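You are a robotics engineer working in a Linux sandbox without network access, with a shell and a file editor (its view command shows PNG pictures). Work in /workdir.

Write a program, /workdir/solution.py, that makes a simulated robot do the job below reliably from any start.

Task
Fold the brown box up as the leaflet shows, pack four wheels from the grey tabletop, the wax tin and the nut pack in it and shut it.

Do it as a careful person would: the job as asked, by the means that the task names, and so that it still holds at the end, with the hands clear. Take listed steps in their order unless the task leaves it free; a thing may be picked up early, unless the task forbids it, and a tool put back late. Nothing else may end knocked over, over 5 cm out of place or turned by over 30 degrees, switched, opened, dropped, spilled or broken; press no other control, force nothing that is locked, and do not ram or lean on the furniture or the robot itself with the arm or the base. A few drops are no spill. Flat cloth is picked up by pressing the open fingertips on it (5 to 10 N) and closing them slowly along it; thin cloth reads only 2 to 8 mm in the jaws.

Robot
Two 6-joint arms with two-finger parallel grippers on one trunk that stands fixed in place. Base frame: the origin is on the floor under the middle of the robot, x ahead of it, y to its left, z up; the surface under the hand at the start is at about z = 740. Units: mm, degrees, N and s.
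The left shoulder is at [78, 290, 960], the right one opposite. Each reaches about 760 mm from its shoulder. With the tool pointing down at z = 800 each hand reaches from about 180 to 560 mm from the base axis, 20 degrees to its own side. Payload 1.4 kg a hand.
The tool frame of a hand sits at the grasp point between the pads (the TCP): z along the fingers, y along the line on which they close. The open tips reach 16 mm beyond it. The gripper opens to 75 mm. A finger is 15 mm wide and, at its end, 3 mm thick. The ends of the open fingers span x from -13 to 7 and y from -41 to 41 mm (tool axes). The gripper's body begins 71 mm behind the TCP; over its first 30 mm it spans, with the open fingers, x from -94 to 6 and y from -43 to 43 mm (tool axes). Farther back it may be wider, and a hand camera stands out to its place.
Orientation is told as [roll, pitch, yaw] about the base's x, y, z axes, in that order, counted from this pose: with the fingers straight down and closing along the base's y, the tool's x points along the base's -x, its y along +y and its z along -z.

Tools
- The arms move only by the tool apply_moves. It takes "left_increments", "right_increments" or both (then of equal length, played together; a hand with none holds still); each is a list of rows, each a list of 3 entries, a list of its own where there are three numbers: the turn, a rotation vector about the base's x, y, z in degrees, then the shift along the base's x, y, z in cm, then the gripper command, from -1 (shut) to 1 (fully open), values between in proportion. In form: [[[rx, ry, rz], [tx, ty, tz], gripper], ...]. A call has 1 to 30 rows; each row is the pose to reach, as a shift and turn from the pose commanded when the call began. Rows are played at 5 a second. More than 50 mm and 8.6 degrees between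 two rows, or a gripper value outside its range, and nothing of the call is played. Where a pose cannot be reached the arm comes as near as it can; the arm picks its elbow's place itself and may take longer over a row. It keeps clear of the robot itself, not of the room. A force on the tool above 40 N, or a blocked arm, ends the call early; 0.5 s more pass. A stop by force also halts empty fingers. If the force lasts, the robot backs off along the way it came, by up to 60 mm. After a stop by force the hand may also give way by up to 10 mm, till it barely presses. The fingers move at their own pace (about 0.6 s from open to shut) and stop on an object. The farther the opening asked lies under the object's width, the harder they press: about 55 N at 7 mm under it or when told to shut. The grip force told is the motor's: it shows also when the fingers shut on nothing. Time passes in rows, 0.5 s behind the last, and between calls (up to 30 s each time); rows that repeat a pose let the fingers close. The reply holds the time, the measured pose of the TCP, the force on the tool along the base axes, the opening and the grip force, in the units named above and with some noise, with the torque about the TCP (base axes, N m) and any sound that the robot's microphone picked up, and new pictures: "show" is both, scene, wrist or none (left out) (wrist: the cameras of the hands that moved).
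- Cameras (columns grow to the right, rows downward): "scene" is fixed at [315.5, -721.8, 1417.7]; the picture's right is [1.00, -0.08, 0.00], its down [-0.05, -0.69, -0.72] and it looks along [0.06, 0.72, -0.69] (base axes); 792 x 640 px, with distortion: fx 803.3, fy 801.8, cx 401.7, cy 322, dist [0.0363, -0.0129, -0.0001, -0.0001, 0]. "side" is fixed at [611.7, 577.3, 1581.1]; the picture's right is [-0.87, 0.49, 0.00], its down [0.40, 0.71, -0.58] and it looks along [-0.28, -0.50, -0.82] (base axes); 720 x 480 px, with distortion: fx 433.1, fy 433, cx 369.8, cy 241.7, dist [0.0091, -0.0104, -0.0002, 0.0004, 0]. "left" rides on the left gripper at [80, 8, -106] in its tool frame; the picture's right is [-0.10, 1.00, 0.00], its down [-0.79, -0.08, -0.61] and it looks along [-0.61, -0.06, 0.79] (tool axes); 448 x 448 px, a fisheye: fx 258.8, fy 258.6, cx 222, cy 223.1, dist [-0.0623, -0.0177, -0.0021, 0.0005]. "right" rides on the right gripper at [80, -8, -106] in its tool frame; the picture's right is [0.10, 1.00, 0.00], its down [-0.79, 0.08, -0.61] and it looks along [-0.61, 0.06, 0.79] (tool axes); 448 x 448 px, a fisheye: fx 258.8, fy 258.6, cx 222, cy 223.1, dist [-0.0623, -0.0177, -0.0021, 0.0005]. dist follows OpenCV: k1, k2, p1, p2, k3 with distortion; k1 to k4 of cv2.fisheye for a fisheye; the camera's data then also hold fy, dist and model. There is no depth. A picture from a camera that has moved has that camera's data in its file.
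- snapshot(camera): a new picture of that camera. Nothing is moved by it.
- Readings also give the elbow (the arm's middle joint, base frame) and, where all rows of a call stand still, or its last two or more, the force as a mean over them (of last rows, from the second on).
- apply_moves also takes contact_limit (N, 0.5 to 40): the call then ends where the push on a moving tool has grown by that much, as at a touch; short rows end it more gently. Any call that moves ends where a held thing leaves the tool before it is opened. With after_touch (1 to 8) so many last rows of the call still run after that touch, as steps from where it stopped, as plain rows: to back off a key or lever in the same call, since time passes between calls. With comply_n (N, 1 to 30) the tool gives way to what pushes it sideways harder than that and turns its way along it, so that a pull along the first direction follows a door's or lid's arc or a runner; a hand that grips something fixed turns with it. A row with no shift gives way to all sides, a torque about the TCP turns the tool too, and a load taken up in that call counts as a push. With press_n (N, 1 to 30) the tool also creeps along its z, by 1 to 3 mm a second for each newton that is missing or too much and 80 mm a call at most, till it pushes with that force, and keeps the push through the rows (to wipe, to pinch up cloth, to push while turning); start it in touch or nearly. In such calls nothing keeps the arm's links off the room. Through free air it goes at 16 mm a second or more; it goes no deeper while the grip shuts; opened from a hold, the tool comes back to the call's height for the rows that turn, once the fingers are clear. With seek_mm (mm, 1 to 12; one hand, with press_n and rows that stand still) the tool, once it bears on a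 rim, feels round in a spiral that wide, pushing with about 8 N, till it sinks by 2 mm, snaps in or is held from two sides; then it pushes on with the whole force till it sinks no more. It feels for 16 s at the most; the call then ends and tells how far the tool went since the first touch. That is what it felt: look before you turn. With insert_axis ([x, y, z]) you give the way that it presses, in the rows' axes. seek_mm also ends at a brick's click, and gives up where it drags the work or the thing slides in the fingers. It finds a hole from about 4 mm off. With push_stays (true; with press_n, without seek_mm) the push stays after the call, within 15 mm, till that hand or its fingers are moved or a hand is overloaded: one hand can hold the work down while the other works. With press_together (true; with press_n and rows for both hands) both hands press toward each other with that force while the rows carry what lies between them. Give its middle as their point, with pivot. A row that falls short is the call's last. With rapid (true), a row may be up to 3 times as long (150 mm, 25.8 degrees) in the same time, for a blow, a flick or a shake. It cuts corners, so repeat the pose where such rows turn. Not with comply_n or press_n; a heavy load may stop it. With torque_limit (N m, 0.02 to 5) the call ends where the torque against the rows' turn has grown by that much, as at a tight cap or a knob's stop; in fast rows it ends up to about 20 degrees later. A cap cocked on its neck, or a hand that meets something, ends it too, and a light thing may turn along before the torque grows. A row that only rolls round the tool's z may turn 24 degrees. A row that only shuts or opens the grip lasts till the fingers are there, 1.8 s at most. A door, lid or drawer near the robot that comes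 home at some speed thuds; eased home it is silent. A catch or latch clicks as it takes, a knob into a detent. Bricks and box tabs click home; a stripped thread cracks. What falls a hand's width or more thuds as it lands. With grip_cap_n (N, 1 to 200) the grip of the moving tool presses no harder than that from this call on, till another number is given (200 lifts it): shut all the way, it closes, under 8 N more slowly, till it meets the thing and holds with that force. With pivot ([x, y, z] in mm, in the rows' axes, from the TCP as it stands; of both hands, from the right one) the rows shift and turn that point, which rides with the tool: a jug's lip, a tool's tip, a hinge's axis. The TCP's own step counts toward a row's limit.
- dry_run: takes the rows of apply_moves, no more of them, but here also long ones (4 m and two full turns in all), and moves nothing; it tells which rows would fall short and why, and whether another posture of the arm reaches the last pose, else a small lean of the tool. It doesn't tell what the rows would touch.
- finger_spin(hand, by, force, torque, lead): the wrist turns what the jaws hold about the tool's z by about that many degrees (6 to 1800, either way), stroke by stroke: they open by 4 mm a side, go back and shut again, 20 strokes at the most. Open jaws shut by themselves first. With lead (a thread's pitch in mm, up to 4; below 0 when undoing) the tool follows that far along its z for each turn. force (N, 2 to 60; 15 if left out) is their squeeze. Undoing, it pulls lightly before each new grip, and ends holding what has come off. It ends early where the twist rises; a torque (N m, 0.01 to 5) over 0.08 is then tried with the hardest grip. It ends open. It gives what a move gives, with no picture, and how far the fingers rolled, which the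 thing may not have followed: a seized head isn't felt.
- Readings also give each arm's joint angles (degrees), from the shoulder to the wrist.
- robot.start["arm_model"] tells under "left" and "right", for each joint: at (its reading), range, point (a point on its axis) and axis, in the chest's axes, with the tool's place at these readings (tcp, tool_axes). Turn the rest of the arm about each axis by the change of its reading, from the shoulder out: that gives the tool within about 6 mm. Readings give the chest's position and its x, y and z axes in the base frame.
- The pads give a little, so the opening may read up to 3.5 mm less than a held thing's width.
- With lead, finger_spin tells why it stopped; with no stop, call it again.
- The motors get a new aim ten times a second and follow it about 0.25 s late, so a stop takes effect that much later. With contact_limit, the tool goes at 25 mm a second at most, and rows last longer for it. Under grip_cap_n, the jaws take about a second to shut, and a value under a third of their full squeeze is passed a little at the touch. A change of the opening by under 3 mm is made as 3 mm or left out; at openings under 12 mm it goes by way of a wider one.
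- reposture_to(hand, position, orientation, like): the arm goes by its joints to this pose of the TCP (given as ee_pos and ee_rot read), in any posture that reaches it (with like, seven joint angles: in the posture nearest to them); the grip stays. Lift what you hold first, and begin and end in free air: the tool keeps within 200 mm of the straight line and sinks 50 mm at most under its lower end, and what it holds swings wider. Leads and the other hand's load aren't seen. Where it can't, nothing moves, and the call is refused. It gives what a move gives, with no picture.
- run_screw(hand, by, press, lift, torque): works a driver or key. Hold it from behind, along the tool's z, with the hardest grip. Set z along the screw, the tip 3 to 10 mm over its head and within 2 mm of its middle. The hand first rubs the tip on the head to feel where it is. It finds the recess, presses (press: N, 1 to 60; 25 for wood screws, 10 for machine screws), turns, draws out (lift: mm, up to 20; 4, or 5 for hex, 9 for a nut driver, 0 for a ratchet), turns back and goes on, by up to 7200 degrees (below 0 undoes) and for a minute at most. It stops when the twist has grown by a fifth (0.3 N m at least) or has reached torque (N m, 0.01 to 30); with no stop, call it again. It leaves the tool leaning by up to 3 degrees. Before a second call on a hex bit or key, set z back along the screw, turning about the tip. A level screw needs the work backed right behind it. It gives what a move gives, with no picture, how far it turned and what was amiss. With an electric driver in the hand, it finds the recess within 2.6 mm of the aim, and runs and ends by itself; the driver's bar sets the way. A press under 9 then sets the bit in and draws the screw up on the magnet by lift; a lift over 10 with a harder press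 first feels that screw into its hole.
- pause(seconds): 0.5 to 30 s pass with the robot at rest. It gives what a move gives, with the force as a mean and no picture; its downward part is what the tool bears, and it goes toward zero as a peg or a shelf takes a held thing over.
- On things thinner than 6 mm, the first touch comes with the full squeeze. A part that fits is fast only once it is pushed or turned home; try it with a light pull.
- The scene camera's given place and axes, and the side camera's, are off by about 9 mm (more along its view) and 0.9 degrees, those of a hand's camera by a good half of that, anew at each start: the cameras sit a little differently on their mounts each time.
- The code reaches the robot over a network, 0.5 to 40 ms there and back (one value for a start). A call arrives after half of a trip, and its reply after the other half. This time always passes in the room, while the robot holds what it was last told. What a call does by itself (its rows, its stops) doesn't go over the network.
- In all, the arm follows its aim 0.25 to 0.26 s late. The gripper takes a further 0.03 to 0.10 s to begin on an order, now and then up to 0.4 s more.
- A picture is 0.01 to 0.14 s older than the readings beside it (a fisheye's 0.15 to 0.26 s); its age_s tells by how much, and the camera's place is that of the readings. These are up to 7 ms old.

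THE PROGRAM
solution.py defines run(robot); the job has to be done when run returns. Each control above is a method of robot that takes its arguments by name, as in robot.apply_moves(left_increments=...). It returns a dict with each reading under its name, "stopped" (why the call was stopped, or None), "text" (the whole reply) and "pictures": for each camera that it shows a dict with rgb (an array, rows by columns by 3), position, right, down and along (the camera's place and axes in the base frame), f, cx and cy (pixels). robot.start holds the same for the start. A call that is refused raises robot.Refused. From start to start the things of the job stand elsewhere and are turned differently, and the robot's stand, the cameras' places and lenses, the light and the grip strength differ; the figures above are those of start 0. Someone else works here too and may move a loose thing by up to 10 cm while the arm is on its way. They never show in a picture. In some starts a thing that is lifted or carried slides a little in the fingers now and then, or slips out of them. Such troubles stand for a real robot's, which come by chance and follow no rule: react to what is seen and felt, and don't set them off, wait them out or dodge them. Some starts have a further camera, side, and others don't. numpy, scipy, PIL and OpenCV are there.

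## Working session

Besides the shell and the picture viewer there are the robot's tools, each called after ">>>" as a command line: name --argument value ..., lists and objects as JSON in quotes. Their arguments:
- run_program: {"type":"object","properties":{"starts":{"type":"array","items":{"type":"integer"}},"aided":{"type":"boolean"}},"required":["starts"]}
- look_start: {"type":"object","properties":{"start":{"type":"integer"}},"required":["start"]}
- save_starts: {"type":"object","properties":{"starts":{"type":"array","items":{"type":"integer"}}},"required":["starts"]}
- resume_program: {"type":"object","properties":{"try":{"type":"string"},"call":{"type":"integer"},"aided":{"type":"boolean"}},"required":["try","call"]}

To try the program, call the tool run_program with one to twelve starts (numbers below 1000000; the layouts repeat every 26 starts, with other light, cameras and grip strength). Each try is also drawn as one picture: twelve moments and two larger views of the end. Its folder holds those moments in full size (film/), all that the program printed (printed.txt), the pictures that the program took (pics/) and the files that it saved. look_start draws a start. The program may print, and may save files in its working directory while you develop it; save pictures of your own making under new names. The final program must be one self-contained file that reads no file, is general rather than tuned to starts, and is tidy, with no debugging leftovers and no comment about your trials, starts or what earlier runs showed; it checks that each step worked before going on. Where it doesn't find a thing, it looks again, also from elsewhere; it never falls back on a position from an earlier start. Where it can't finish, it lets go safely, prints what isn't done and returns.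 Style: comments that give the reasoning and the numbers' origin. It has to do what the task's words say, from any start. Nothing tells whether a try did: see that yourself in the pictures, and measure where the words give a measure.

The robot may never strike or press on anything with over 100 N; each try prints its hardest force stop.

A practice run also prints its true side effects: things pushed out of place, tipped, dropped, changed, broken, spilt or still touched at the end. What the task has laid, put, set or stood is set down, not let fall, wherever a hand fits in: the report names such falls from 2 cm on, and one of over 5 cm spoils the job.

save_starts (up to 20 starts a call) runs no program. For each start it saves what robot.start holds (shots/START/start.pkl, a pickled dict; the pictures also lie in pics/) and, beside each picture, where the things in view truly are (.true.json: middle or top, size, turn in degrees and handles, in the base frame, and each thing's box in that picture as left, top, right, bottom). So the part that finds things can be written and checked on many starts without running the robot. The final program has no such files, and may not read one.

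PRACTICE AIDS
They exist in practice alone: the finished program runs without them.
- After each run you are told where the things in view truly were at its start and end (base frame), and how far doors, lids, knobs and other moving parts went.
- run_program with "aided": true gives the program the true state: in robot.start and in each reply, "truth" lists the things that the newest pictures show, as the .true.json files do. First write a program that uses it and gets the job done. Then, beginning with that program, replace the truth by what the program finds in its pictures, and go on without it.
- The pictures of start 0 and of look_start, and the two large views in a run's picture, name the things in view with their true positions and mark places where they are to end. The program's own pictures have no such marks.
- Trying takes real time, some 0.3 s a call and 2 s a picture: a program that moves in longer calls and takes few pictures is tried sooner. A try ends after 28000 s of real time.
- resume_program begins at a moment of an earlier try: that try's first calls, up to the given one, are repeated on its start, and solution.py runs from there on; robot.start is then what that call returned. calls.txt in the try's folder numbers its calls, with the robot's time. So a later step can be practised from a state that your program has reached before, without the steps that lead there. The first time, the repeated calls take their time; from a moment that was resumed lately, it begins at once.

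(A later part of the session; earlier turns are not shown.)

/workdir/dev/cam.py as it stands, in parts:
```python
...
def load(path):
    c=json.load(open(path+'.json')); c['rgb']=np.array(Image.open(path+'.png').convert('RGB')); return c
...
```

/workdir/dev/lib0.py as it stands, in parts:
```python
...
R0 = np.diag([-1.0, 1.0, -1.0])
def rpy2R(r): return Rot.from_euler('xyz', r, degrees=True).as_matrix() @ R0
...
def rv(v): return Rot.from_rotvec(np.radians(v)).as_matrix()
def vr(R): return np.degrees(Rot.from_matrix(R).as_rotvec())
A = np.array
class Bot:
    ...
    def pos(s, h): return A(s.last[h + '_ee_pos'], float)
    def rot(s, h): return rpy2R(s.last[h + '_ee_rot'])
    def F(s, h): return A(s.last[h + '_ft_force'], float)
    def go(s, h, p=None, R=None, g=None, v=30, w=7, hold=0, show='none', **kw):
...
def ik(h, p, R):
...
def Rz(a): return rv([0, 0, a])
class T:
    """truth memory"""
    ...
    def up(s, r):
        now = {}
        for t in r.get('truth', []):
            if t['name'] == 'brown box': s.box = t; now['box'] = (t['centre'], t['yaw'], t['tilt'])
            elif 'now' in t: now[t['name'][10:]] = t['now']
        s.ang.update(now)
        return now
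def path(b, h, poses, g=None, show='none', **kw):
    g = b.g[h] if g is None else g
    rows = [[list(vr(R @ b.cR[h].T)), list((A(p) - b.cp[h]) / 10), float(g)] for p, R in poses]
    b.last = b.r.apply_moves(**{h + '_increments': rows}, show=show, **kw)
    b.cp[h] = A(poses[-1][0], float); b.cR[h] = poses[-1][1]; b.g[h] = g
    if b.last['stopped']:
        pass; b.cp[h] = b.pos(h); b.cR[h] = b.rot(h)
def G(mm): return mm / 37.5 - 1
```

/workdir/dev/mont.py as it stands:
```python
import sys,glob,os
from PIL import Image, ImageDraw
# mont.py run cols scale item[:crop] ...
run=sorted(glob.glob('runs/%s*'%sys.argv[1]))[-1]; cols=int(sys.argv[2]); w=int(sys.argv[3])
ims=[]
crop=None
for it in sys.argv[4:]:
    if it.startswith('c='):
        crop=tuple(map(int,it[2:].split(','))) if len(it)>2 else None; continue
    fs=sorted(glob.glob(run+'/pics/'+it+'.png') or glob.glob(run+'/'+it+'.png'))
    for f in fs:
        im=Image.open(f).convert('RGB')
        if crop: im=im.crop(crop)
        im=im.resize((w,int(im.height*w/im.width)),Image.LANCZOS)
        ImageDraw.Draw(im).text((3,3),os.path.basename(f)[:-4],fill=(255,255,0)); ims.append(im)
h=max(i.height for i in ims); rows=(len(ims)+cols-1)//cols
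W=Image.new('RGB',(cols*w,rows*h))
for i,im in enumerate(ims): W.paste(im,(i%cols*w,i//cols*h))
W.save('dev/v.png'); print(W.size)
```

>>> run_program --starts '[24]' --aided true

```text
start 24: the program ran to its end; ended at 54 s after 28 calls; force stops 0; side effects: tyre box is still touched; picture: runs/008_start24/film.png
truly, at the start (base frame, mm): brown box middle [340.0, -43.0, 742.0], turned -83.0 degrees; wheel middle [318.0, 181.0, 754.0], turned -80.0 degrees; brown box inside top [341.0, -42.0, 743.0], turned -83.0 degrees; wheel middle [361.0, 320.0, 754.0], turned -74.0 degrees; wheel middle [463.0, 341.0, 754.0], turned -44.0 degrees; wheel middle [414.0, 187.0, 754.0], turned -52.0 degrees; wax tin middle [570.0, -275.0, 753.0], turned -9.0 degrees; nut pack middle [399.0, -339.0, 751.0], turned -177.0 degrees; brown box front wall middle [234.0, -56.0, 741.0], turned to 0.0 degrees (shut 90.0, open 0.0); brown box wall top middle [206.0, -59.0, 741.0], turned to 0.0 degrees (shut 90.0, open 0.0); brown box inner wall middle [179.0, -62.0, 741.0], turned to 0.0 degrees (shut 90.0, open 0.0); brown box right front ear middle [250.0, -191.0, 742.0], turned to 0.0 degrees (shut 90.0, open 0.0); brown box right side middle [356.0, -178.0, 742.0], turned to -0.0 degrees (shut 90.0, open 0.0); brown box left front ear middle [216.0, 79.0, 742.0], turned to 0.0 degrees (shut 90.0, open 0.0); brown box left side middle [323.0, 93.0, 742.0], turned to -0.0 degrees (shut 90.0, open 0.0); brown box back wall middle [445.0, -29.0, 742.0], turned to -0.0 degrees (shut 90.0, open 0.0)
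truly, at the end (base frame, mm): brown box middle [340.0, -43.0, 741.0], turned -83.0 degrees; wheel middle [318.0, 181.0, 754.0], turned -80.0 degrees; brown box inside top [341.0, -42.0, 743.0], turned -83.0 degrees; wheel middle [361.0, 320.0, 754.0], turned -74.0 degrees; wheel middle [463.0, 341.0, 754.0], turned -44.0 degrees; wheel middle [414.0, 187.0, 754.0], turned -52.0 degrees; wax tin middle [570.0, -275.0, 753.0], turned -9.0 degrees; nut pack middle [399.0, -339.0, 751.0], turned -177.0 degrees; brown box right side middle [356.0, -178.0, 741.0], turned to 0.0 degrees (shut 90.0, open 0.0); brown box left side middle [323.0, 92.0, 741.0], turned to 0.1 degrees (shut 90.0, open 0.0); brown box back wall middle [445.0, -30.0, 741.0], turned to 0.0 degrees (shut 90.0, open 0.0); brown box front wall middle [234.0, -56.0, 741.0], turned to 0.0 degrees (shut 90.0, open 0.0); brown box right front ear middle [250.0, -191.0, 742.0], turned to 0.0 degrees (shut 90.0, open 0.0); brown box right back ear middle [461.0, -165.0, 742.0], turned to 0.1 degrees (shut 90.0, open 0.0); brown box left back ear middle [428.0, 105.0, 742.0], turned to 0.0 degrees (shut 90.0, open 0.0); brown box wall top middle [206.0, -59.0, 742.0], turned to -0.0 degrees (shut 90.0, open 0.0)
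truly, parts that move: brown box front wall turns from 90 (shut) to 0 (open) degrees: 0 at the start, 0 to 0 on the way, 0 at the end; brown box wall top turns from 90 (shut) to 0 (open) degrees: 0 at the start, 0 to 0 on the way, -0 at the end; brown box inner wall turns from 90 (shut) to 0 (open) degrees: 0 at the start, 0 to 0 on the way, -0 at the end; brown box right front ear turns from 90 (shut) to 0 (open) degrees: 0 at the start, 0 to 0 on the way, 0 at the end; brown box right side turns from 90 (shut) to 0 (open) degrees: -0 at the start, -0 to 8.8 on the way, 0 at the end; brown box left front ear turns from 90 (shut) to 0 (open) degrees: 0 at the start, 0 to 0 on the way, 0 at the end; brown box left side turns from 90 (shut) to 0 (open) degrees: -0 at the start, -0 to 0.1 on the way, 0.1 at the end; brown box back wall turns from 90 (shut) to 0 (open) degrees: -0 at the start, -0 to -0 on the way, 0 at the end
 left t 9.0 cmd [337.7  -5.9 761.9] err [0. 0. 0.] rerr [0. 0. 0.] F [1.  0.1 0.1] open 0.0 q [43.  49.4  0.  85.3 44.6 89.7 49.8]
 left t 10.9 cmd [337.7  -5.9 761.9] err [-0.6 -0.5 -2.4] rerr [-0.1  0.2 -0.1] F [-3.2  4.8 15.3] open 0.0 q [43.  49.8  0.  85.2 44.3 89.4 49.7]
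tilt 15 push -0.0 [340.0, -43.0] tipR [   4.  -153.5   -0.4] cmd- [-6.8 26.  -1.8] F [ 2.6 -7.4  3.7]
  y-125 z4 0.0 [340.0, -43.0] tipR [   4.  -153.5    0.1] cmd- [-6.7 25.9  4.7] F [ 2.1 -6.5 -0.1]
  y-125 z10 0.4 [340.0, -43.0] tipR [   3.4 -153.7    0.9] cmd- [-6.2 26.2  9.9] F [ 4.  -5.7 -1.8]
  y-125 z18 6.3 [340.0, -43.0] tipR [   3.1 -153.7    6. ] cmd- [-5.9 26.2 12.8] F [ 1.7 -6.2 -3.9]
  y-122 z28 0.0 [340.0, -43.0] tipR [  -5.2 -126.7   21.1] cmd- [4.6 4.9 6.7] F [-0.2  0.9 -2.3]
  rel 0.0 [340.0, -43.0] tipR [  -5.6 -185.6   38.5] cmd- [5.3 1.  6.2] F [-1.4  0.  -2.1]
tilt 5 push -0.0 [340.0, -43.0] tipR [  -0.4 -139.7    2.2] cmd- [-1.1 13.8 -4.9] F [-1.7 -3.   4.1]
  y-125 z4 0.0 [340.0, -43.0] tipR [  -3.2 -129.     3. ] cmd- [2.7 4.3 0.6] F [ 0.1 -0.9 -0.1]
  y-125 z10 0.0 [340.0, -43.0] tipR [  -2.6 -128.6    4.3] cmd- [2.1 3.8 5.3] F [ 0.5  0.4 -1.8]
  y-125 z18 0.0 [340.0, -43.0] tipR [  -3.4 -128.8   11.2] cmd- [2.8 4.1 6.4] F [ 1.2  0.7 -3.1]
  y-122 z28 0.0 [340.0, -43.0] tipR [  -2.4 -125.4   21.6] cmd- [1.9 3.6 6. ] F [ 0.3  0.4 -2.3]
  rel 0.0 [340.0, -43.0] tipR [  -0.  -184.7   40.5] cmd- [ 0.  -0.3  4.1] F [ 2.   1.1 -2.1]
tilt 35 push 0.0 [340.0, -43.0] tipR [   5.5 -154.7   -1. ] cmd- [-8.6 27.2 -2.8] F [  4.6 -11.3   7.6]
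  y-125 z4 0.0 [340.0, -43.0] tipR [   5.6 -154.7   -0.4] cmd- [-8.6 27.   3.7] F [  3.7 -10.3   4.9]
  y-125 z10 0.0 [340.0, -43.0] tipR [   5.4 -154.7    0. ] cmd- [-8.3 26.8  9.3] F [ 4.  -9.   1.3]
  y-125 z18 1.3 [340.0, -43.0] tipR [   4.1 -154.     3.3] cmd- [-6.9 26.2 14.1] F [ 3.2 -7.4 -1.7]
  y-122 z28 8.8 [340.0, -43.0] tipR [   4.1 -153.    10.1] cmd- [-7.  27.8 17.4] F [ 4.2 -8.1 -3.4]
  rel 0.0 [340.0, -43.0] tipR [  -4.7 -185.8   38.3] cmd- [4.3 1.1 5.6] F [-0.6  0.6 -1.3]
```

```bash
cd /workdir; cat > dev/e1.py <<'E'
def run(robot):
    b = Bot(robot); tr = T(); tr.up(robot.start)
    c = A(tr.box['centre']); c[2] = 740; Q = Rz(tr.box['yaw'] + 90)
    B = lambda x, y, z: c + Q @ A([x, y, z], float)
    tip = A([-3, -15, 16.])
    def see(tag):
        d = tr.up(b.last)
        print(tag, d.get('right side'), tr.box['centre'][:2], 'tipR', Q.T @ (b.pos('right') + b.rot('right') @ tip - c), 'cmd-', Q.T@(b.cp['right'] - b.pos('right')), 'F', Q.T@b.F('right'))
    RL = Q @ rpy2R([-10, 0, 0])
    b.go('right', B(0, -200, 150))
    b.go('left', B(0, 50, 60), RL, g=-1)
    b.go('left', B(0, 50, 0), v=10, contact_limit=4)
    b.go('left', hold=6, press_n=22, push_stays=True)
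    RR = Q @ rpy2R([40, 0, 0])
    def tp(x, y, z, R=RR): return B(x, y, z) - R @ tip
    b.go('right', tp(0, -180, 40), RR, g=G(30))
    b.go('right', tp(0, -180, -15), v=10, contact_limit=4)
    z0 = (Q.T @ (b.pos('right') + b.rot('right') @ tip - c))[2]
    b.go('right', tp(0, -120, z0 - 3), v=4, show='wrist'); see('push')
    for y, z in ((-120, 15), (-117, 28), (-112, 35), (-108, 40), (-104, 43), (-99, 45)):
        b.go('right', tp(0, y, z0 + z), v=4, show='wrist'); see('  y%d z%d' % (y, z))
    b.go('right', tp(0, -140, z0 + 70), v=8, show='wrist'); see('  rel')
    b.go('right', tp(0, -190, z0 + 60), v=8, show='wrist'); see('  rel')
E
cat dev/lib0.py dev/e1.py > solution.py
```

```text
(no output)
```

>>> run_program --starts '[24]' --aided true

```text
start 24: the program ran to its end; ended at 30 s after 15 calls; force stops 0; side effects: tyre box is still touched; picture: runs/009_start24/film.png
truly, at the start (base frame, mm): brown box middle [340.0, -43.0, 742.0], turned -83.0 degrees; wheel middle [318.0, 181.0, 754.0], turned -80.0 degrees; brown box inside top [341.0, -42.0, 743.0], turned -83.0 degrees; wheel middle [361.0, 320.0, 754.0], turned -74.0 degrees; wheel middle [463.0, 341.0, 754.0], turned -44.0 degrees; wheel middle [414.0, 187.0, 754.0], turned -52.0 degrees; wax tin middle [570.0, -275.0, 753.0], turned -9.0 degrees; nut pack middle [399.0, -339.0, 751.0], turned -177.0 degrees; brown box front wall middle [234.0, -56.0, 741.0], turned to 0.0 degrees (shut 90.0, open 0.0); brown box wall top middle [206.0, -59.0, 741.0], turned to 0.0 degrees (shut 90.0, open 0.0); brown box inner wall middle [179.0, -62.0, 741.0], turned to 0.0 degrees (shut 90.0, open 0.0); brown box right front ear middle [250.0, -191.0, 742.0], turned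 to 0.0 degrees (shut 90.0, open 0.0); brown box right side middle [356.0, -178.0, 742.0], turned to -0.0 degrees (shut 90.0, open 0.0); brown box left front ear middle [216.0, 79.0, 742.0], turned to 0.0 degrees (shut 90.0, open 0.0); brown box left side middle [323.0, 93.0, 742.0], turned to -0.0 degrees (shut 90.0, open 0.0); brown box back wall middle [445.0, -29.0, 742.0], turned to -0.0 degrees (shut 90.0, open 0.0)
truly, at the end (base frame, mm): brown box middle [340.0, -43.0, 741.0], turned -83.0 degrees; wheel middle [318.0, 181.0, 754.0], turned -80.0 degrees; brown box inside top [341.0, -43.0, 743.0], turned -83.0 degrees; wheel middle [361.0, 320.0, 754.0], turned -74.0 degrees; wheel middle [463.0, 341.0, 754.0], turned -44.0 degrees; wheel middle [414.0, 187.0, 754.0], turned -52.0 degrees; wax tin middle [570.0, -275.0, 753.0], turned -9.0 degrees; nut pack middle [399.0, -339.0, 751.0], turned -177.0 degrees; brown box left side middle [323.0, 92.0, 741.0], turned to 0.0 degrees (shut 90.0, open 0.0); brown box right side middle [357.0, -178.0, 741.0], turned to 0.0 degrees (shut 90.0, open 0.0); brown box back wall middle [445.0, -30.0, 741.0], turned to 0.0 degrees (shut 90.0, open 0.0); brown box front wall middle [234.0, -56.0, 741.0], turned to 0.0 degrees (shut 90.0, open 0.0); brown box left back ear middle [428.0, 105.0, 742.0], turned to 0.0 degrees (shut 90.0, open 0.0); brown box right front ear middle [250.0, -191.0, 742.0], turned to -0.0 degrees (shut 90.0, open 0.0); brown box left front ear middle [216.0, 79.0, 742.0], turned to 0.0 degrees (shut 90.0, open 0.0); brown box right back ear middle [461.0, -165.0, 742.0], turned to 0.0 degrees (shut 90.0, open 0.0)
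truly, parts that move: brown box front wall turns from 90 (shut) to 0 (open) degrees: 0 at the start, 0 to 0 on the way, 0 at the end; brown box wall top turns from 90 (shut) to 0 (open) degrees: 0 at the start, 0 to 0 on the way, -0 at the end; brown box inner wall turns from 90 (shut) to 0 (open) degrees: 0 at the start, 0 to 0 on the way, -0 at the end; brown box right front ear turns from 90 (shut) to 0 (open) degrees: 0 at the start, 0 to 0 on the way, -0 at the end; brown box right side turns from 90 (shut) to 0 (open) degrees: -0 at the start, -0 to -0 on the way, 0 at the end; brown box left front ear turns from 90 (shut) to 0 (open) degrees: 0 at the start, 0 to 0 on the way, 0 at the end; brown box left side turns from 90 (shut) to 0 (open) degrees: -0 at the start, -0 to -0 on the way, 0 at the end; brown box back wall turns from 90 (shut) to 0 (open) degrees: -0 at the start, -0 to -0 on the way, 0 at the end
push 0.0 [340.0, -43.0] tipR [   9.  -154.4   -1. ] cmd- [-8.5 32.1 -2.5] F [  1.9 -15.2   9.3]
  y-120 z15 0.0 [340.0, -43.0] tipR [   8.7 -154.4    0.4] cmd- [-7.9 31.5 14.3] F [  3.  -11.   -0.6]
  y-117 z28 0.0 [340.0, -43.0] tipR [  -1.  -119.7   20.1] cmd- [1.1 2.2 7.1] F [ 1.3  0.  -1.6]
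  y-112 z35 0.0 [340.0, -43.0] tipR [  -0.6 -115.3   27.2] cmd- [0.7 2.8 7. ] F [ 1.7 -0.8 -2.1]
  y-108 z40 0.0 [340.0, -43.0] tipR [  -0.3 -111.9   32.3] cmd- [0.4 3.4 6.9] F [ 2.3 -0.7 -2. ]
  y-104 z43 0.0 [340.0, -43.0] tipR [  -0.3 -106.7   36.1] cmd- [0.4 2.3 6.1] F [ 3.6 -0.2 -1.5]
  y-99 z45 0.0 [340.0, -43.0] tipR [  -1.2 -102.4   37.5] cmd- [1.1 3.  6.7] F [ 2.  -1.7 -1.6]
  rel 0.0 [340.0, -43.0] tipR [  -5.8 -140.2   61.6] cmd- [ 5.5 -0.2  7.6] F [ 0.1 -0.2 -1.5]
  rel 0.0 [340.0, -43.0] tipR [  -1.1 -188.9   58.9] cmd- [ 1.3 -1.3  0.3] F [-3.8  2.6  1. ]
```

```bash
cd /workdir; cat >> dev/lib0.py <<'E'
LOG = []
def log(b):
    d = {k: v for k, v in b.last.items() if k not in ('pictures', 'text')}
    d['cp'] = dict(b.cp); d['cR'] = dict(b.cR); LOG.append(d)
    pickle.dump(LOG, open('log.pkl', 'wb'))
E
cat > dev/e1.py <<'E'
def run(robot):
    b = Bot(robot); tr = T(); tr.up(robot.start)
    c = A(tr.box['centre']); c[2] = 740; Q = Rz(tr.box['yaw'] + 90)
    B = lambda x, y, z: c + Q @ A([x, y, z], float)
    tip = A([5, -15, 16.])
    def see(tag):
        d = tr.up(b.last); log(b)
        print(tag, d.get('right side'), 'tip', Q.T @ (b.pos('right') + b.rot('right') @ tip - c), 'rerr', Q.T@vr(b.rot('right')@b.cR['right'].T), 'F', Q.T@b.F('right'))
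    RL = Q @ rpy2R([-10, 0, 0])
    b.go('right', B(0, -200, 150)); log(b)
    b.go('left', B(0, 50, 60), RL, g=-1); log(b)
    b.go('left', B(0, 50, 0), v=10, contact_limit=4)
    b.go('left', hold=6, press_n=22, push_stays=True)
    for tilt in (28, 18):
        RR = Q @ Rz(-15) @ rv([tilt, 0, 0]) @ rv([0, -10, 0]) @ R0
        def tp(x, y, z, R=RR): return B(x, y, z) - R @ tip
        b.go('right', tp(0, -180, 40), RR, g=G(30)); log(b)
        b.go('right', tp(0, -180, -15), v=10, contact_limit=4)
        z0 = (Q.T @ (b.pos('right') + b.rot('right') @ tip - c))[2]
        b.go('right', tp(0, -115, z0 - 3), v=4, show='wrist'); see('push')
        for y, z in ((-115, 15), (-113, 25), (-110, 32), (-107, 38), (-103, 43), (-98, 46)):
            b.go('right', tp(0, y, z0 + z), v=4, show='wrist'); see('  y%d z%d' % (y, z))
        b.go('right', tp(0, -140, z0 + 70), v=8)
        b.go('right', tp(0, -190, z0 + 60), v=8, show='wrist'); see('  rel')
        if tr.ang['right side'] > 5: break
E
cat dev/lib0.py dev/e1.py > solution.py
```

```text
(no output)
```

>>> run_program --starts '[24]' --aided true

```text
start 24: the program ran to its end; ended at 48 s after 26 calls; force stops 0; side effects: tyre box is still touched; picture: runs/010_start24/film.png
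truly, at the start (base frame, mm): brown box middle [340.0, -43.0, 742.0], turned -83.0 degrees; wheel middle [318.0, 181.0, 754.0], turned -80.0 degrees; brown box inside top [341.0, -42.0, 743.0], turned -83.0 degrees; wheel middle [361.0, 320.0, 754.0], turned -74.0 degrees; wheel middle [463.0, 341.0, 754.0], turned -44.0 degrees; wheel middle [414.0, 187.0, 754.0], turned -52.0 degrees; wax tin middle [570.0, -275.0, 753.0], turned -9.0 degrees; nut pack middle [399.0, -339.0, 751.0], turned -177.0 degrees; brown box front wall middle [234.0, -56.0, 741.0], turned to 0.0 degrees (shut 90.0, open 0.0); brown box wall top middle [206.0, -59.0, 741.0], turned to 0.0 degrees (shut 90.0, open 0.0); brown box inner wall middle [179.0, -62.0, 741.0], turned to 0.0 degrees (shut 90.0, open 0.0); brown box right front ear middle [250.0, -191.0, 742.0], turned to 0.0 degrees (shut 90.0, open 0.0); brown box right side middle [356.0, -178.0, 742.0], turned to -0.0 degrees (shut 90.0, open 0.0); brown box left front ear middle [216.0, 79.0, 742.0], turned to 0.0 degrees (shut 90.0, open 0.0); brown box left side middle [323.0, 93.0, 742.0], turned to -0.0 degrees (shut 90.0, open 0.0); brown box back wall middle [445.0, -29.0, 742.0], turned to -0.0 degrees (shut 90.0, open 0.0)
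truly, at the end (base frame, mm): brown box middle [340.0, -43.0, 741.0], turned -83.0 degrees; wheel middle [318.0, 181.0, 754.0], turned -80.0 degrees; brown box inside top [341.0, -43.0, 743.0], turned -83.0 degrees; wheel middle [361.0, 320.0, 754.0], turned -74.0 degrees; wheel middle [463.0, 341.0, 754.0], turned -44.0 degrees; wheel middle [414.0, 187.0, 754.0], turned -52.0 degrees; wax tin middle [570.0, -275.0, 753.0], turned -9.0 degrees; nut pack middle [399.0, -339.0, 751.0], turned -177.0 degrees; brown box left side middle [323.0, 92.0, 741.0], turned to 0.1 degrees (shut 90.0, open 0.0); brown box right side middle [357.0, -179.0, 742.0], turned to 0.0 degrees (shut 90.0, open 0.0); brown box back wall middle [445.0, -30.0, 741.0], turned to 0.1 degrees (shut 90.0, open 0.0); brown box front wall middle [234.0, -56.0, 741.0], turned to 0.0 degrees (shut 90.0, open 0.0); brown box left back ear middle [428.0, 105.0, 742.0], turned to 0.1 degrees (shut 90.0, open 0.0); brown box right back ear middle [461.0, -165.0, 742.0], turned to 0.1 degrees (shut 90.0, open 0.0); brown box left front ear middle [216.0, 78.0, 742.0], turned to 0.0 degrees (shut 90.0, open 0.0); brown box right front ear middle [250.0, -192.0, 742.0], turned to 0.0 degrees (shut 90.0, open 0.0)
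truly, parts that move: brown box front wall turns from 90 (shut) to 0 (open) degrees: 0 at the start, 0 to 0 on the way, 0 at the end; brown box wall top turns from 90 (shut) to 0 (open) degrees: 0 at the start, 0 to 0 on the way, -0 at the end; brown box inner wall turns from 90 (shut) to 0 (open) degrees: 0 at the start, 0 to 0 on the way, -0 at the end; brown box right front ear turns from 90 (shut) to 0 (open) degrees: 0 at the start, 0 to 0 on the way, 0 at the end; brown box right side turns from 90 (shut) to 0 (open) degrees: -0 at the start, -0 to 11.8 on the way, 0 at the end; brown box left front ear turns from 90 (shut) to 0 (open) degrees: 0 at the start, 0 to 0 on the way, 0 at the end; brown box left side turns from 90 (shut) to 0 (open) degrees: -0 at the start, -0 to 0.1 on the way, 0.1 at the end; brown box back wall turns from 90 (shut) to 0 (open) degrees: -0 at the start, -0 to 0.1 on the way, 0.1 at the end
push -0.0 tip [   3.7 -154.     0.8] rerr [-6.8  0.4 -3.5] F [ -3.7 -14.4  17.1]
  y-115 z15 0.0 tip [   3.6 -154.3    2.3] rerr [-8.1  0.1 -3.2] F [ 3.7 -9.5 -1.5]
  y-113 z25 8.3 tip [   4.1 -153.9    9.8] rerr [-8.7 -0.3 -3. ] F [ 1.5 -8.5 -3.9]
  y-110 z32 0.0 tip [  -3.9 -115.3   25.5] rerr [-1.8  0.6 -0.2] F [-0.7 -0.6 -2.4]
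  y-107 z38 0.0 tip [  -5.2 -110.7   32.1] rerr [-0.6  1.1 -0.4] F [ 0.3 -0.3 -2. ]
  y-103 z43 0.0 tip [  -4.9 -106.3   37.5] rerr [-0.3  1.1 -0.4] F [-0.1 -1.  -3.1]
  y-98 z46 0.0 tip [  -4.8 -100.8   40.7] rerr [-0.   1.1 -0.3] F [ 0.4 -0.8 -2.2]
  rel 0.0 tip [  -2.5 -190.4   60.3] rerr [-0.2  0.3 -0.6] F [-2.   1.2  0.2]
push 0.0 tip [   1.2 -153.9    0.7] rerr [-8.4 -0.  -1.8] F [ -2.3 -10.8  12. ]
  y-115 z15 2.8 tip [   1.4 -153.7    4.6] rerr [-8.6 -0.2 -1.8] F [  1.  -10.4  -3.4]
  y-113 z25 11.8 tip [   1.6 -153.    12.4] rerr [-9.  -0.2 -1.7] F [ 1.6 -8.5 -4.2]
  y-110 z32 0.0 tip [  -5.1 -113.2   26.4] rerr [-1.6  0.9  0.1] F [ 0.5  0.7 -1.9]
  y-107 z38 0.0 tip [  -5.7 -109.5   32.5] rerr [-1.   1.3 -0.1] F [ 0.9  0.5 -2.4]
  y-103 z43 0.0 tip [  -6.1 -105.4   37.8] rerr [-0.9  1.3 -0.1] F [ 0.1 -0.9 -1.3]
  y-98 z46 0.0 tip [ -5.3 -99.6  41.2] rerr [-0.6  1.3 -0.1] F [-0.  -0.4 -2.1]
  rel 0.0 tip [  -0.3 -188.6   62.5] rerr [-0.6 -0.  -0.4] F [-0.1  0.2  0.2]
```

```bash
cd /workdir; cat >> dev/lib0.py <<'E'
def fk(h, q):
    sg = 1 if h == 'left' else -1
    P = A([[60, 300 * sg, 960], [80, 300 * sg, 960], [80, 300 * sg, 1224], [325, 300 * sg, 1284], [325, 300 * sg, 1210], [325, 300 * sg, 1210]], float)
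    X = A([[0, 0, -sg], [0, 1, 0], [0, 1, 0], [0, 1, 0], [sg, 0, 0], [0, 0, sg]], float)
    d = A(q, float) - [0, 0, 90, 90, 90, 0]
    R = np.eye(3); t = np.zeros(3); pts = []; axs = []
    for i in range(6):
        p = R @ P[i] + t; a = R @ X[i]; pts.append(p); axs.append(a)
        Ri = rv(a * d[i]); R = Ri @ R; t = Ri @ (t - p) + p
    return R @ A([281, 300 * sg, 1043.7]) + t, R @ R0, A(pts), A(axs)
E
python3 -c "
import sys; sys.path.insert(0,'dev')
from lib0 import *
np.set_printoptions(precision=2)
L=pickle.load(open('runs/010_start24/log.pkl','rb'))
for d in L:
    h='right'
    q=np.delete(d[h+'_joint angles'],2); p,R,pts,axs=fk(h,q)
    F=A(d[h+'_ft_force']);M=A(d[h+'_wrist_torque'])
    tau=np.einsum('ij,ij->i',axs,np.cross((p-pts)/1000,F)+M)
    dq=q-ik(h,d['cp'][h],d['cR'][h])
    print(dq,tau,np.round(tau/np.radians(dq)), np.abs(p-d[h+'_ee_pos']).max().round(1))
"
```

```text
[ 0.13 -0.51 -0.31  0.16  0.56  0.43] [-0.04 -0.36 -0.21  0.12  0.03  0.05] [-19.  40.  39.  43.   3.   6.] 0.2
[ 0.13 -0.41 -0.31  0.16  0.56  0.43] [-0.38 -0.3   0.04  0.28  0.22 -0.  ] [-161.   42.   -7.  104.   22.   -1.] 0.2
[ 0.28 -1.15 -0.38  0.48  0.72  0.17] [-0.23 -0.29 -0.84 -0.45  0.09 -0.06] [-47.  15. 128. -53.   7. -19.] 0.2
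[-3.29 -2.3  -0.54  4.27  6.46 -2.24] [-4.15 -4.02 -1.05  0.55  1.43 -0.5 ] [ 72. 100. 111.   7.  13.  13.] 0.3
[-2.49  0.91 -0.02  0.54  7.76 -2.34] [-3.15 -0.16 -1.07 -0.65  1.7  -0.5 ] [  73.  -10. 3169.  -69.   13.   12.] 0.3
[-2.46  1.16  0.42 -0.41  8.33 -2.61] [-2.72  0.92  0.29 -0.12  1.68 -0.52] [63. 46. 40. 17. 12. 11.] 0.3
[ 0.08  0.65  0.59 -0.28  1.62 -0.37] [-0.09  0.78  0.73  0.2   0.27 -0.14] [-63.  68.  71. -41.  10.  22.] 0.1
[-0.28  0.73  0.76 -0.23  0.51 -0.02] [-0.15  0.51  0.27 -0.01  0.3  -0.08] [ 31.  40.  21.   3.  33. 193.] 0.5
[-0.32  0.77  0.62 -0.28  0.24 -0.06] [-0.3   0.91  0.7   0.13  0.39 -0.12] [ 54.  68.  64. -26.  95. 123.] 0.2
[-0.35  0.81  0.6  -0.19 -0.11 -0.07] [-0.24  0.63  0.36  0.04  0.29 -0.11] [  40.   44.   34.  -12. -145.   91.] 0.4
[-0.   -0.45  0.63 -0.14  0.34  0.51] [ 0.43  0.19  0.75  0.43 -0.13  0.03] [-115752.     -25.      68.    -177.     -22.       3.] 0.1
[-0.46 -0.57  0.85  0.1  -0.42 -0.13] [ 0.03 -0.07  0.45  0.38 -0.09 -0.04] [ -3.   7.  30. 214.  13.  16.] 0.2
[-2.11 -1.66 -0.37  3.7   7.9  -2.66] [-3.06 -2.67 -0.33  0.81  1.45 -0.57] [83. 92. 52. 13. 11. 12.] 0.3
[-2.01  0.97  0.22  0.38  8.   -2.66] [-3.18  1.07  0.8   0.15  1.77 -0.62] [ 91.  63. 210.  23.  13.  13.] 0.3
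[-1.97  1.28  0.4  -0.04  8.5  -2.7 ] [-2.61  1.09  0.57 -0.09  1.55 -0.56] [ 76.  49.  81. 115.  10.  12.] 0.1
[ 0.3   0.78  0.33  0.23  1.34 -0.21] [ 0.19  0.42  0.07 -0.14  0.07 -0.04] [ 36.  31.  13. -36.   3.  10.] 0.4
[0.18 0.78 0.34 0.32 0.78 0.07] [ 0.08  0.52  0.05 -0.21  0.11 -0.05] [ 26.  38.   9. -37.   8. -37.] 0.3
[ 0.08  0.76  0.36  0.36  0.57 -0.01] [-0.26  0.36  0.27  0.01  0.25 -0.11] [-191.   27.   42.    1.   25. 1184.] 0.2
[0.11 0.76 0.22 0.37 0.4  0.05] [-0.09  0.61  0.45  0.04  0.19 -0.09] [ -44.   46.  120.    6.   27. -100.] 0.1
[ 0.58 -0.57  0.1   0.25  0.82  0.81] [ 0.04 -0.05 -0.02  0.01  0.02  0.02] [ 4.  5. -9.  3.  2.  2.] 0.2
```

```bash
cd /workdir; cat > dev/e1.py <<'E'
def run(robot):
    b = Bot(robot); tr = T(); tr.up(robot.start)
    c = A(tr.box['centre']); c[2] = 740; Q = Rz(tr.box['yaw'] + 90)
    B = lambda x, y, z: c + Q @ A([x, y, z], float)
    tip = A([5, -15, 16.])
    def see(tag):
        d = tr.up(b.last); log(b)
        print(tag, d.get('right side'), d.get('right back ear'), 'tip', Q.T @ (b.pos('right') + b.rot('right') @ tip - c), 'rerr', Q.T@vr(b.rot('right')@b.cR['right'].T), 'F', Q.T@b.F('right'))
    RL = Q @ rpy2R([-10, 0, 0])
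    b.go('right', B(0, -200, 150)); log(b)
    b.go('left', B(30, 0, 60), RL, g=-1); log(b)
    b.go('left', B(30, 0, 0), v=10, contact_limit=4)
    b.go('left', hold=6, press_n=25, push_stays=True)
    X = 110
    for tilt in (22,):
        RR = Q @ Rz(-15) @ rv([tilt, 0, 0]) @ rv([0, -10, 0]) @ R0
        def tp(x, y, z, R=RR): return B(x, y, z) - R @ tip
        b.go('right', tp(X, -180, 40), RR, g=G(30)); log(b)
        b.go('right', tp(X, -180, -15), v=10, contact_limit=4)
        z0 = (Q.T @ (b.pos('right') + b.rot('right') @ tip - c))[2]
        b.go('right', tp(X, -115, z0 - 3), v=4, show='wrist'); see('push')
        for x, y, z in ((0, -113, 15), (-1, -111, 22), (-3, -109, 29), (-6, -107, 35), (-10, -105, 41), (-15, -103, 46)):
            b.go('right', tp(X + x, y, z0 + z), v=4, show='wrist'); see('  y%d z%d' % (y, z))
        b.go('right', tp(X - 15, -190, z0 + 60), v=8, show='wrist'); see('  rel')
E
cat dev/lib0.py dev/e1.py > solution.py
```

```text
(no output)
```

>>> run_program --starts '[24]' --aided true

```text
start 24: the program ran to its end; ended at 28 s after 14 calls; force stops 0; side effects: tyre box is still touched; picture: runs/011_start24/film.png
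truly, at the start (base frame, mm): brown box middle [340.0, -43.0, 742.0], turned -83.0 degrees; wheel middle [318.0, 181.0, 754.0], turned -80.0 degrees; brown box inside top [341.0, -42.0, 743.0], turned -83.0 degrees; wheel middle [361.0, 320.0, 754.0], turned -74.0 degrees; wheel middle [463.0, 341.0, 754.0], turned -44.0 degrees; wheel middle [414.0, 187.0, 754.0], turned -52.0 degrees; wax tin middle [570.0, -275.0, 753.0], turned -9.0 degrees; nut pack middle [399.0, -339.0, 751.0], turned -177.0 degrees; brown box front wall middle [234.0, -56.0, 741.0], turned to 0.0 degrees (shut 90.0, open 0.0); brown box wall top middle [206.0, -59.0, 741.0], turned to 0.0 degrees (shut 90.0, open 0.0); brown box inner wall middle [179.0, -62.0, 741.0], turned to 0.0 degrees (shut 90.0, open 0.0); brown box right front ear middle [250.0, -191.0, 742.0], turned to 0.0 degrees (shut 90.0, open 0.0); brown box right side middle [356.0, -178.0, 742.0], turned to -0.0 degrees (shut 90.0, open 0.0); brown box left front ear middle [216.0, 79.0, 742.0], turned to 0.0 degrees (shut 90.0, open 0.0); brown box left side middle [323.0, 93.0, 742.0], turned to -0.0 degrees (shut 90.0, open 0.0); brown box back wall middle [445.0, -29.0, 742.0], turned to -0.0 degrees (shut 90.0, open 0.0)
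truly, at the end (base frame, mm): brown box middle [340.0, -43.0, 741.0], turned -83.0 degrees; wheel middle [318.0, 181.0, 754.0], turned -80.0 degrees; brown box inside top [341.0, -43.0, 743.0], turned -83.0 degrees; wheel middle [361.0, 320.0, 754.0], turned -74.0 degrees; wheel middle [463.0, 341.0, 754.0], turned -44.0 degrees; wheel middle [414.0, 187.0, 754.0], turned -52.0 degrees; wax tin middle [570.0, -275.0, 753.0], turned -9.0 degrees; nut pack middle [399.0, -339.0, 751.0], turned -177.0 degrees; brown box back wall middle [445.0, -30.0, 741.0], turned to 0.0 degrees (shut 90.0, open 0.0); brown box right back ear middle [461.0, -165.0, 748.0], turned to 12.9 degrees (shut 90.0, open 0.0); brown box right side middle [357.0, -178.0, 742.0], turned to 0.1 degrees (shut 90.0, open 0.0); brown box left side middle [323.0, 92.0, 742.0], turned to 0.0 degrees (shut 90.0, open 0.0); brown box front wall middle [234.0, -56.0, 741.0], turned to -0.0 degrees (shut 90.0, open 0.0); brown box right lid wing middle [564.0, -141.0, 741.0], turned to 0.0 degrees (shut 90.0, open 0.0); brown box left back ear middle [428.0, 105.0, 742.0], turned to 0.0 degrees (shut 90.0, open 0.0); brown box lid middle [545.0, -17.0, 741.0], turned to -0.0 degrees (shut 90.0, open 0.0)
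truly, parts that move: brown box front wall turns from 90 (shut) to 0 (open) degrees: 0 at the start, 0 to 0 on the way, -0 at the end; brown box wall top turns from 90 (shut) to 0 (open) degrees: 0 at the start, 0 to 0 on the way, -0 at the end; brown box inner wall turns from 90 (shut) to 0 (open) degrees: 0 at the start, 0 to 0 on the way, 0 at the end; brown box right front ear turns from 90 (shut) to 0 (open) degrees: 0 at the start, 0 to 0 on the way, 0 at the end; brown box right side turns from 90 (shut) to 0 (open) degrees: -0 at the start, -0 to 13.4 on the way, 0.1 at the end; brown box left front ear turns from 90 (shut) to 0 (open) degrees: 0 at the start, 0 to 0 on the way, 0 at the end; brown box left side turns from 90 (shut) to 0 (open) degrees: -0 at the start, -0 to -0 on the way, 0 at the end; brown box back wall turns from 90 (shut) to 0 (open) degrees: -0 at the start, -0 to -0 on the way, 0 at the end
push -0.0 0.0 tip [ 114.2 -151.4    1.9] rerr [-5.3 -0.1 -2.4] F [ 0.9 -7.8  6.5]
  y-113 z15 0.0 0.7 tip [ 114.4 -151.1    3.3] rerr [-6.2 -0.3 -2.3] F [ 3.9 -6.5 -1.7]
  y-111 z22 3.2 7.8 tip [ 114.1 -150.7   10.2] rerr [-6.7 -0.5 -2.4] F [ 3.3 -6.9 -1.3]
  y-109 z29 7.3 15.3 tip [ 113.4 -149.4   17.7] rerr [-6.8 -0.5 -2.4] F [ 4.3 -8.1 -1.5]
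  y-107 z35 10.0 24.8 tip [ 111.4 -147.9   25. ] rerr [-7.  -0.7 -2.5] F [ 4.3 -7.1 -1.8]
  y-105 z41 13.4 34.2 tip [ 108.8 -145.3   31.9] rerr [-6.9 -0.9 -2.4] F [ 4.1 -7.4 -0.2]
  y-103 z46 0.1 12.9 tip [  95.9 -105.4   41.3] rerr [-1.   0.1  0.3] F [ 2.8  0.2 -1.7]
  rel 0.1 12.9 tip [  88.9 -188.5   53.2] rerr [ 0.   1.6 -0.4] F [ 0.4  0.3 -1.9]
```

```bash
cd /workdir
cat > dev/vis.py <<'E'
import numpy as np, cv2
from scipy.spatial.transform import Rotation as Rot
A = np.array
def rv(v): return Rot.from_rotvec(np.radians(v)).as_matrix()
def project(c, Q):
    """camera-frame points -> pixels"""
    k = c['dist']
    if c['model'] == 'fisheye':
        r = np.hypot(Q[..., 0], Q[..., 1]) + 1e-9; th = np.arctan2(r, Q[..., 2]); t2 = np.minimum(th * th, 2.0)
        d = th * (1 + t2 * (k[0] + t2 * (k[1] + t2 * (k[2] + t2 * k[3])))) / r
        x, y = Q[..., 0] * d, Q[..., 1] * d
    else:
        z = np.maximum(Q[..., 2], 1)
        x, y = Q[..., 0] / z, Q[..., 1] / z; r2 = np.minimum(x * x + y * y, 2)
        s = 1 + r2 * (k[0] + r2 * (k[1] + r2 * k[4]))
        x, y = x * s + 2 * k[2] * x * y + k[3] * (r2 + 2 * x * x), y * s + k[2] * (r2 + 2 * y * y) + 2 * k[3] * x * y
    return np.stack([c['f'] * x + c['cx'], c['fy'] * y + c['cy']], -1)
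def cam_pose(c):
    U, _, V = np.linalg.svd(A([c['right'], c['down'], c['along']], float).T)
    return A(c['position'], float), U @ V
E
cat > dev/avg.py <<'E'
import sys; sys.path.insert(0,'dev')
from vis import *
import pickle, json
from PIL import Image
from scipy.optimize import least_squares
from scipy.ndimage import map_coordinates
half=[(-184,0),(-184,108),(-132,108),(-132,113),(-139,113),(-139,149),(-121,159),(-78,159),(-78,161),(78,161),(78,159),(116,159),(134,149),(134,113),(137,107),(150,128),(165,140),(181,149),(263,149),(279,107),(285,107),(285,102),(326,91),(326,0)]
segs=[(4,5),(6,7),(8,9),(10,11),(17,18),(18,19),(21,22),(22,23)]
P=[];N=[];I=[]
for sg in (1,-1):
    for a,b in segs:
        a_=A(half[a],float);b_=A(half[b],float);L=np.linalg.norm(b_-a_);d=(b_-a_)/L
        for t in np.arange(4,L-3,5):
            p=a_+d*t;P.append([p[0],sg*p[1],3]);N.append([-d[1],sg*d[0],0])
P=A(P);N=A(N)
acc=[]
for s in range(26):
    st=pickle.load(open(f'shots/{s}/start.pkl','rb'))
    tb=[t for t in json.load(open(f'shots/{s}/pics/000_scene.true.json'))['things'] if t['name']=='brown box']
    if not tb: continue
    tb=tb[0];Q=rv([0,0,tb['yaw']+90]);o=A(tb['centre'][:2]+[740.])
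    for cam in ('scene','side'):
        c=st['pictures'][cam];p,R=cam_pose(c)
        if c['f']/np.linalg.norm(p-o)<0.5: continue
        im=c['rgb'].astype(float);f=cv2.GaussianBlur(im[...,0]-1.1*im[...,2],(0,0),0.7)
        def pr(x,P): return project(c,((P@Q.T+x[:3])@rv(x[3:]).T+o-p)@R)
        x=np.zeros(6)
        for rad in (30,15,8,4,3,3):
            u=pr(x,P);n=pr(x,P+N)-u;t=pr(x,P+np.cross(N,[0,0,1]))-u;t/=np.linalg.norm(t,axis=1)[:,None];n-=t*(n*t).sum(1)[:,None];n/=np.linalg.norm(n,axis=1)[:,None]
            ss=np.arange(-rad,rad+.1,.25);U=u[:,None]+n[:,None]*ss[None,:,None]
            v=map_coordinates(f,[U[...,1],U[...,0]],order=1,mode='nearest');g=-(v[:,4:]-v[:,:-4]);k=g.argmax(1);ok=g.max(1)>8
            tgt=u+n*ss[2:-2][k][:,None]
            r=least_squares(lambda x:np.r_[((pr(x,P)-tgt)*n).sum(1)[ok],x/[9,9,9,.9,.9,.9]*0.5],x,loss='cauchy',f_scale=max(.5,rad/6));x=r.x
        inl=(np.abs(r.fun[:-6])<1).sum()
        if inl<0.55*len(P): continue
        X,Y=np.meshgrid(np.arange(-200,340,1/3),np.arange(175,-175,-1/3))
        m=pr(x,np.stack([X,Y,X*0+3],-1)).astype(np.float32)
        a=cv2.remap(c['rgb'],m[...,0],m[...,1],cv2.INTER_CUBIC).astype(np.float32)
        card=np.percentile(a[300:750,500:1400].reshape(-1,3),75,axis=0)
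        a=a/card*[200,160,115];a[a.sum(-1)<130]=np.nan
        acc.append(a.astype(np.float16));print(s,cam,inl,len(P),x.round(1))
acc=acc[:16]
M=np.nan_to_num(np.stack([np.nanmedian(np.stack([a[...,k] for a in acc]).astype(np.float32),0) for k in range(3)],-1))
M=np.clip(M,0,255).astype(np.uint8);np.save('dev/blank.npy',M)
M=((M.astype(float)+M[::-1])/2)[:560]
M=np.clip((M-60)*1.6,0,255).astype(np.uint8).copy()
for x in range(-200,340,10): cv2.line(M,((x+200)*3,0),((x+200)*3,20 if x%50==0 else 8),(255,255,0),1)
for y in range(0,175,10): cv2.line(M,(0,(175-y)*3),(20 if y%50==0 else 8,(175-y)*3),(255,255,0),1)
Image.fromarray(M).save('dev/v.png')
E
python3 dev/avg.py 2>&1 | tail -22
```

```text
7 scene 195 198 [ 11.9 -27.6 -20.6  -0.7  -0.9  -0.1]
9 scene 115 198 [-16.5   1.  -22.1   0.7   1.2  -0.8]
10 scene 196 198 [ 27.   -1.6 -15.7  -0.   -0.6  -0.7]
10 side 196 198 [-1.1  0.4  4.7 -0.4 -0.2 -0.1]
11 scene 174 198 [-26.7  21.6 -22.5   0.2   1.1   0.5]
13 scene 188 198 [-6.1 35.5 -9.7  0.8 -0.3  0.4]
15 scene 164 198 [ 5.8 13.1 -2.6  0.6 -0.3  0.7]
16 side 144 198 [ 7.7  1.9  4.1 -0.7 -0.2  0.1]
17 scene 170 198 [  5.  -11.2   5.5  -0.9   0.    0.8]
17 side 174 198 [-4.2 19.7  5.1  1.1  0.2  0.5]
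18 scene 196 198 [ 28.1 -30.1  -8.6  -1.1  -0.1   2.2]
19 side 165 198 [  4.6 -16.   -7.7  -0.6  -0.2  -0.5]
20 scene 195 198 [ 20.6  -0.4 -22.6  -0.4  -1.2  -0.2]
20 side 184 198 [ 1.4 -2.6  6.7  0.6 -0.6 -0.4]
21 scene 122 198 [ 13.7  -9.6 -13.1   0.6  -0.1  -0.6]
21 side 198 198 [-14.3   1.4   6.4   0.6  -0.1   0. ]
22 side 197 198 [-3.4 -0.3  0.4  0.3  0.1  0. ]
23 scene 187 198 [ 6.1 13.  -3.5 -0.  -0.2 -0.8]
23 side 168 198 [12.2 -4.8 -3.1 -0.1 -0.4 -0.8]
24 scene 197 198 [ 2.  -4.5  2.4  0.5  0.2 -1. ]
25 scene 197 198 [  7.5 -17.2   2.7  -0.4  -0.2   0.8]
25 side 137 198 [-11.3  -5.5   2.2  -0.   -0.5  -0.3]
```

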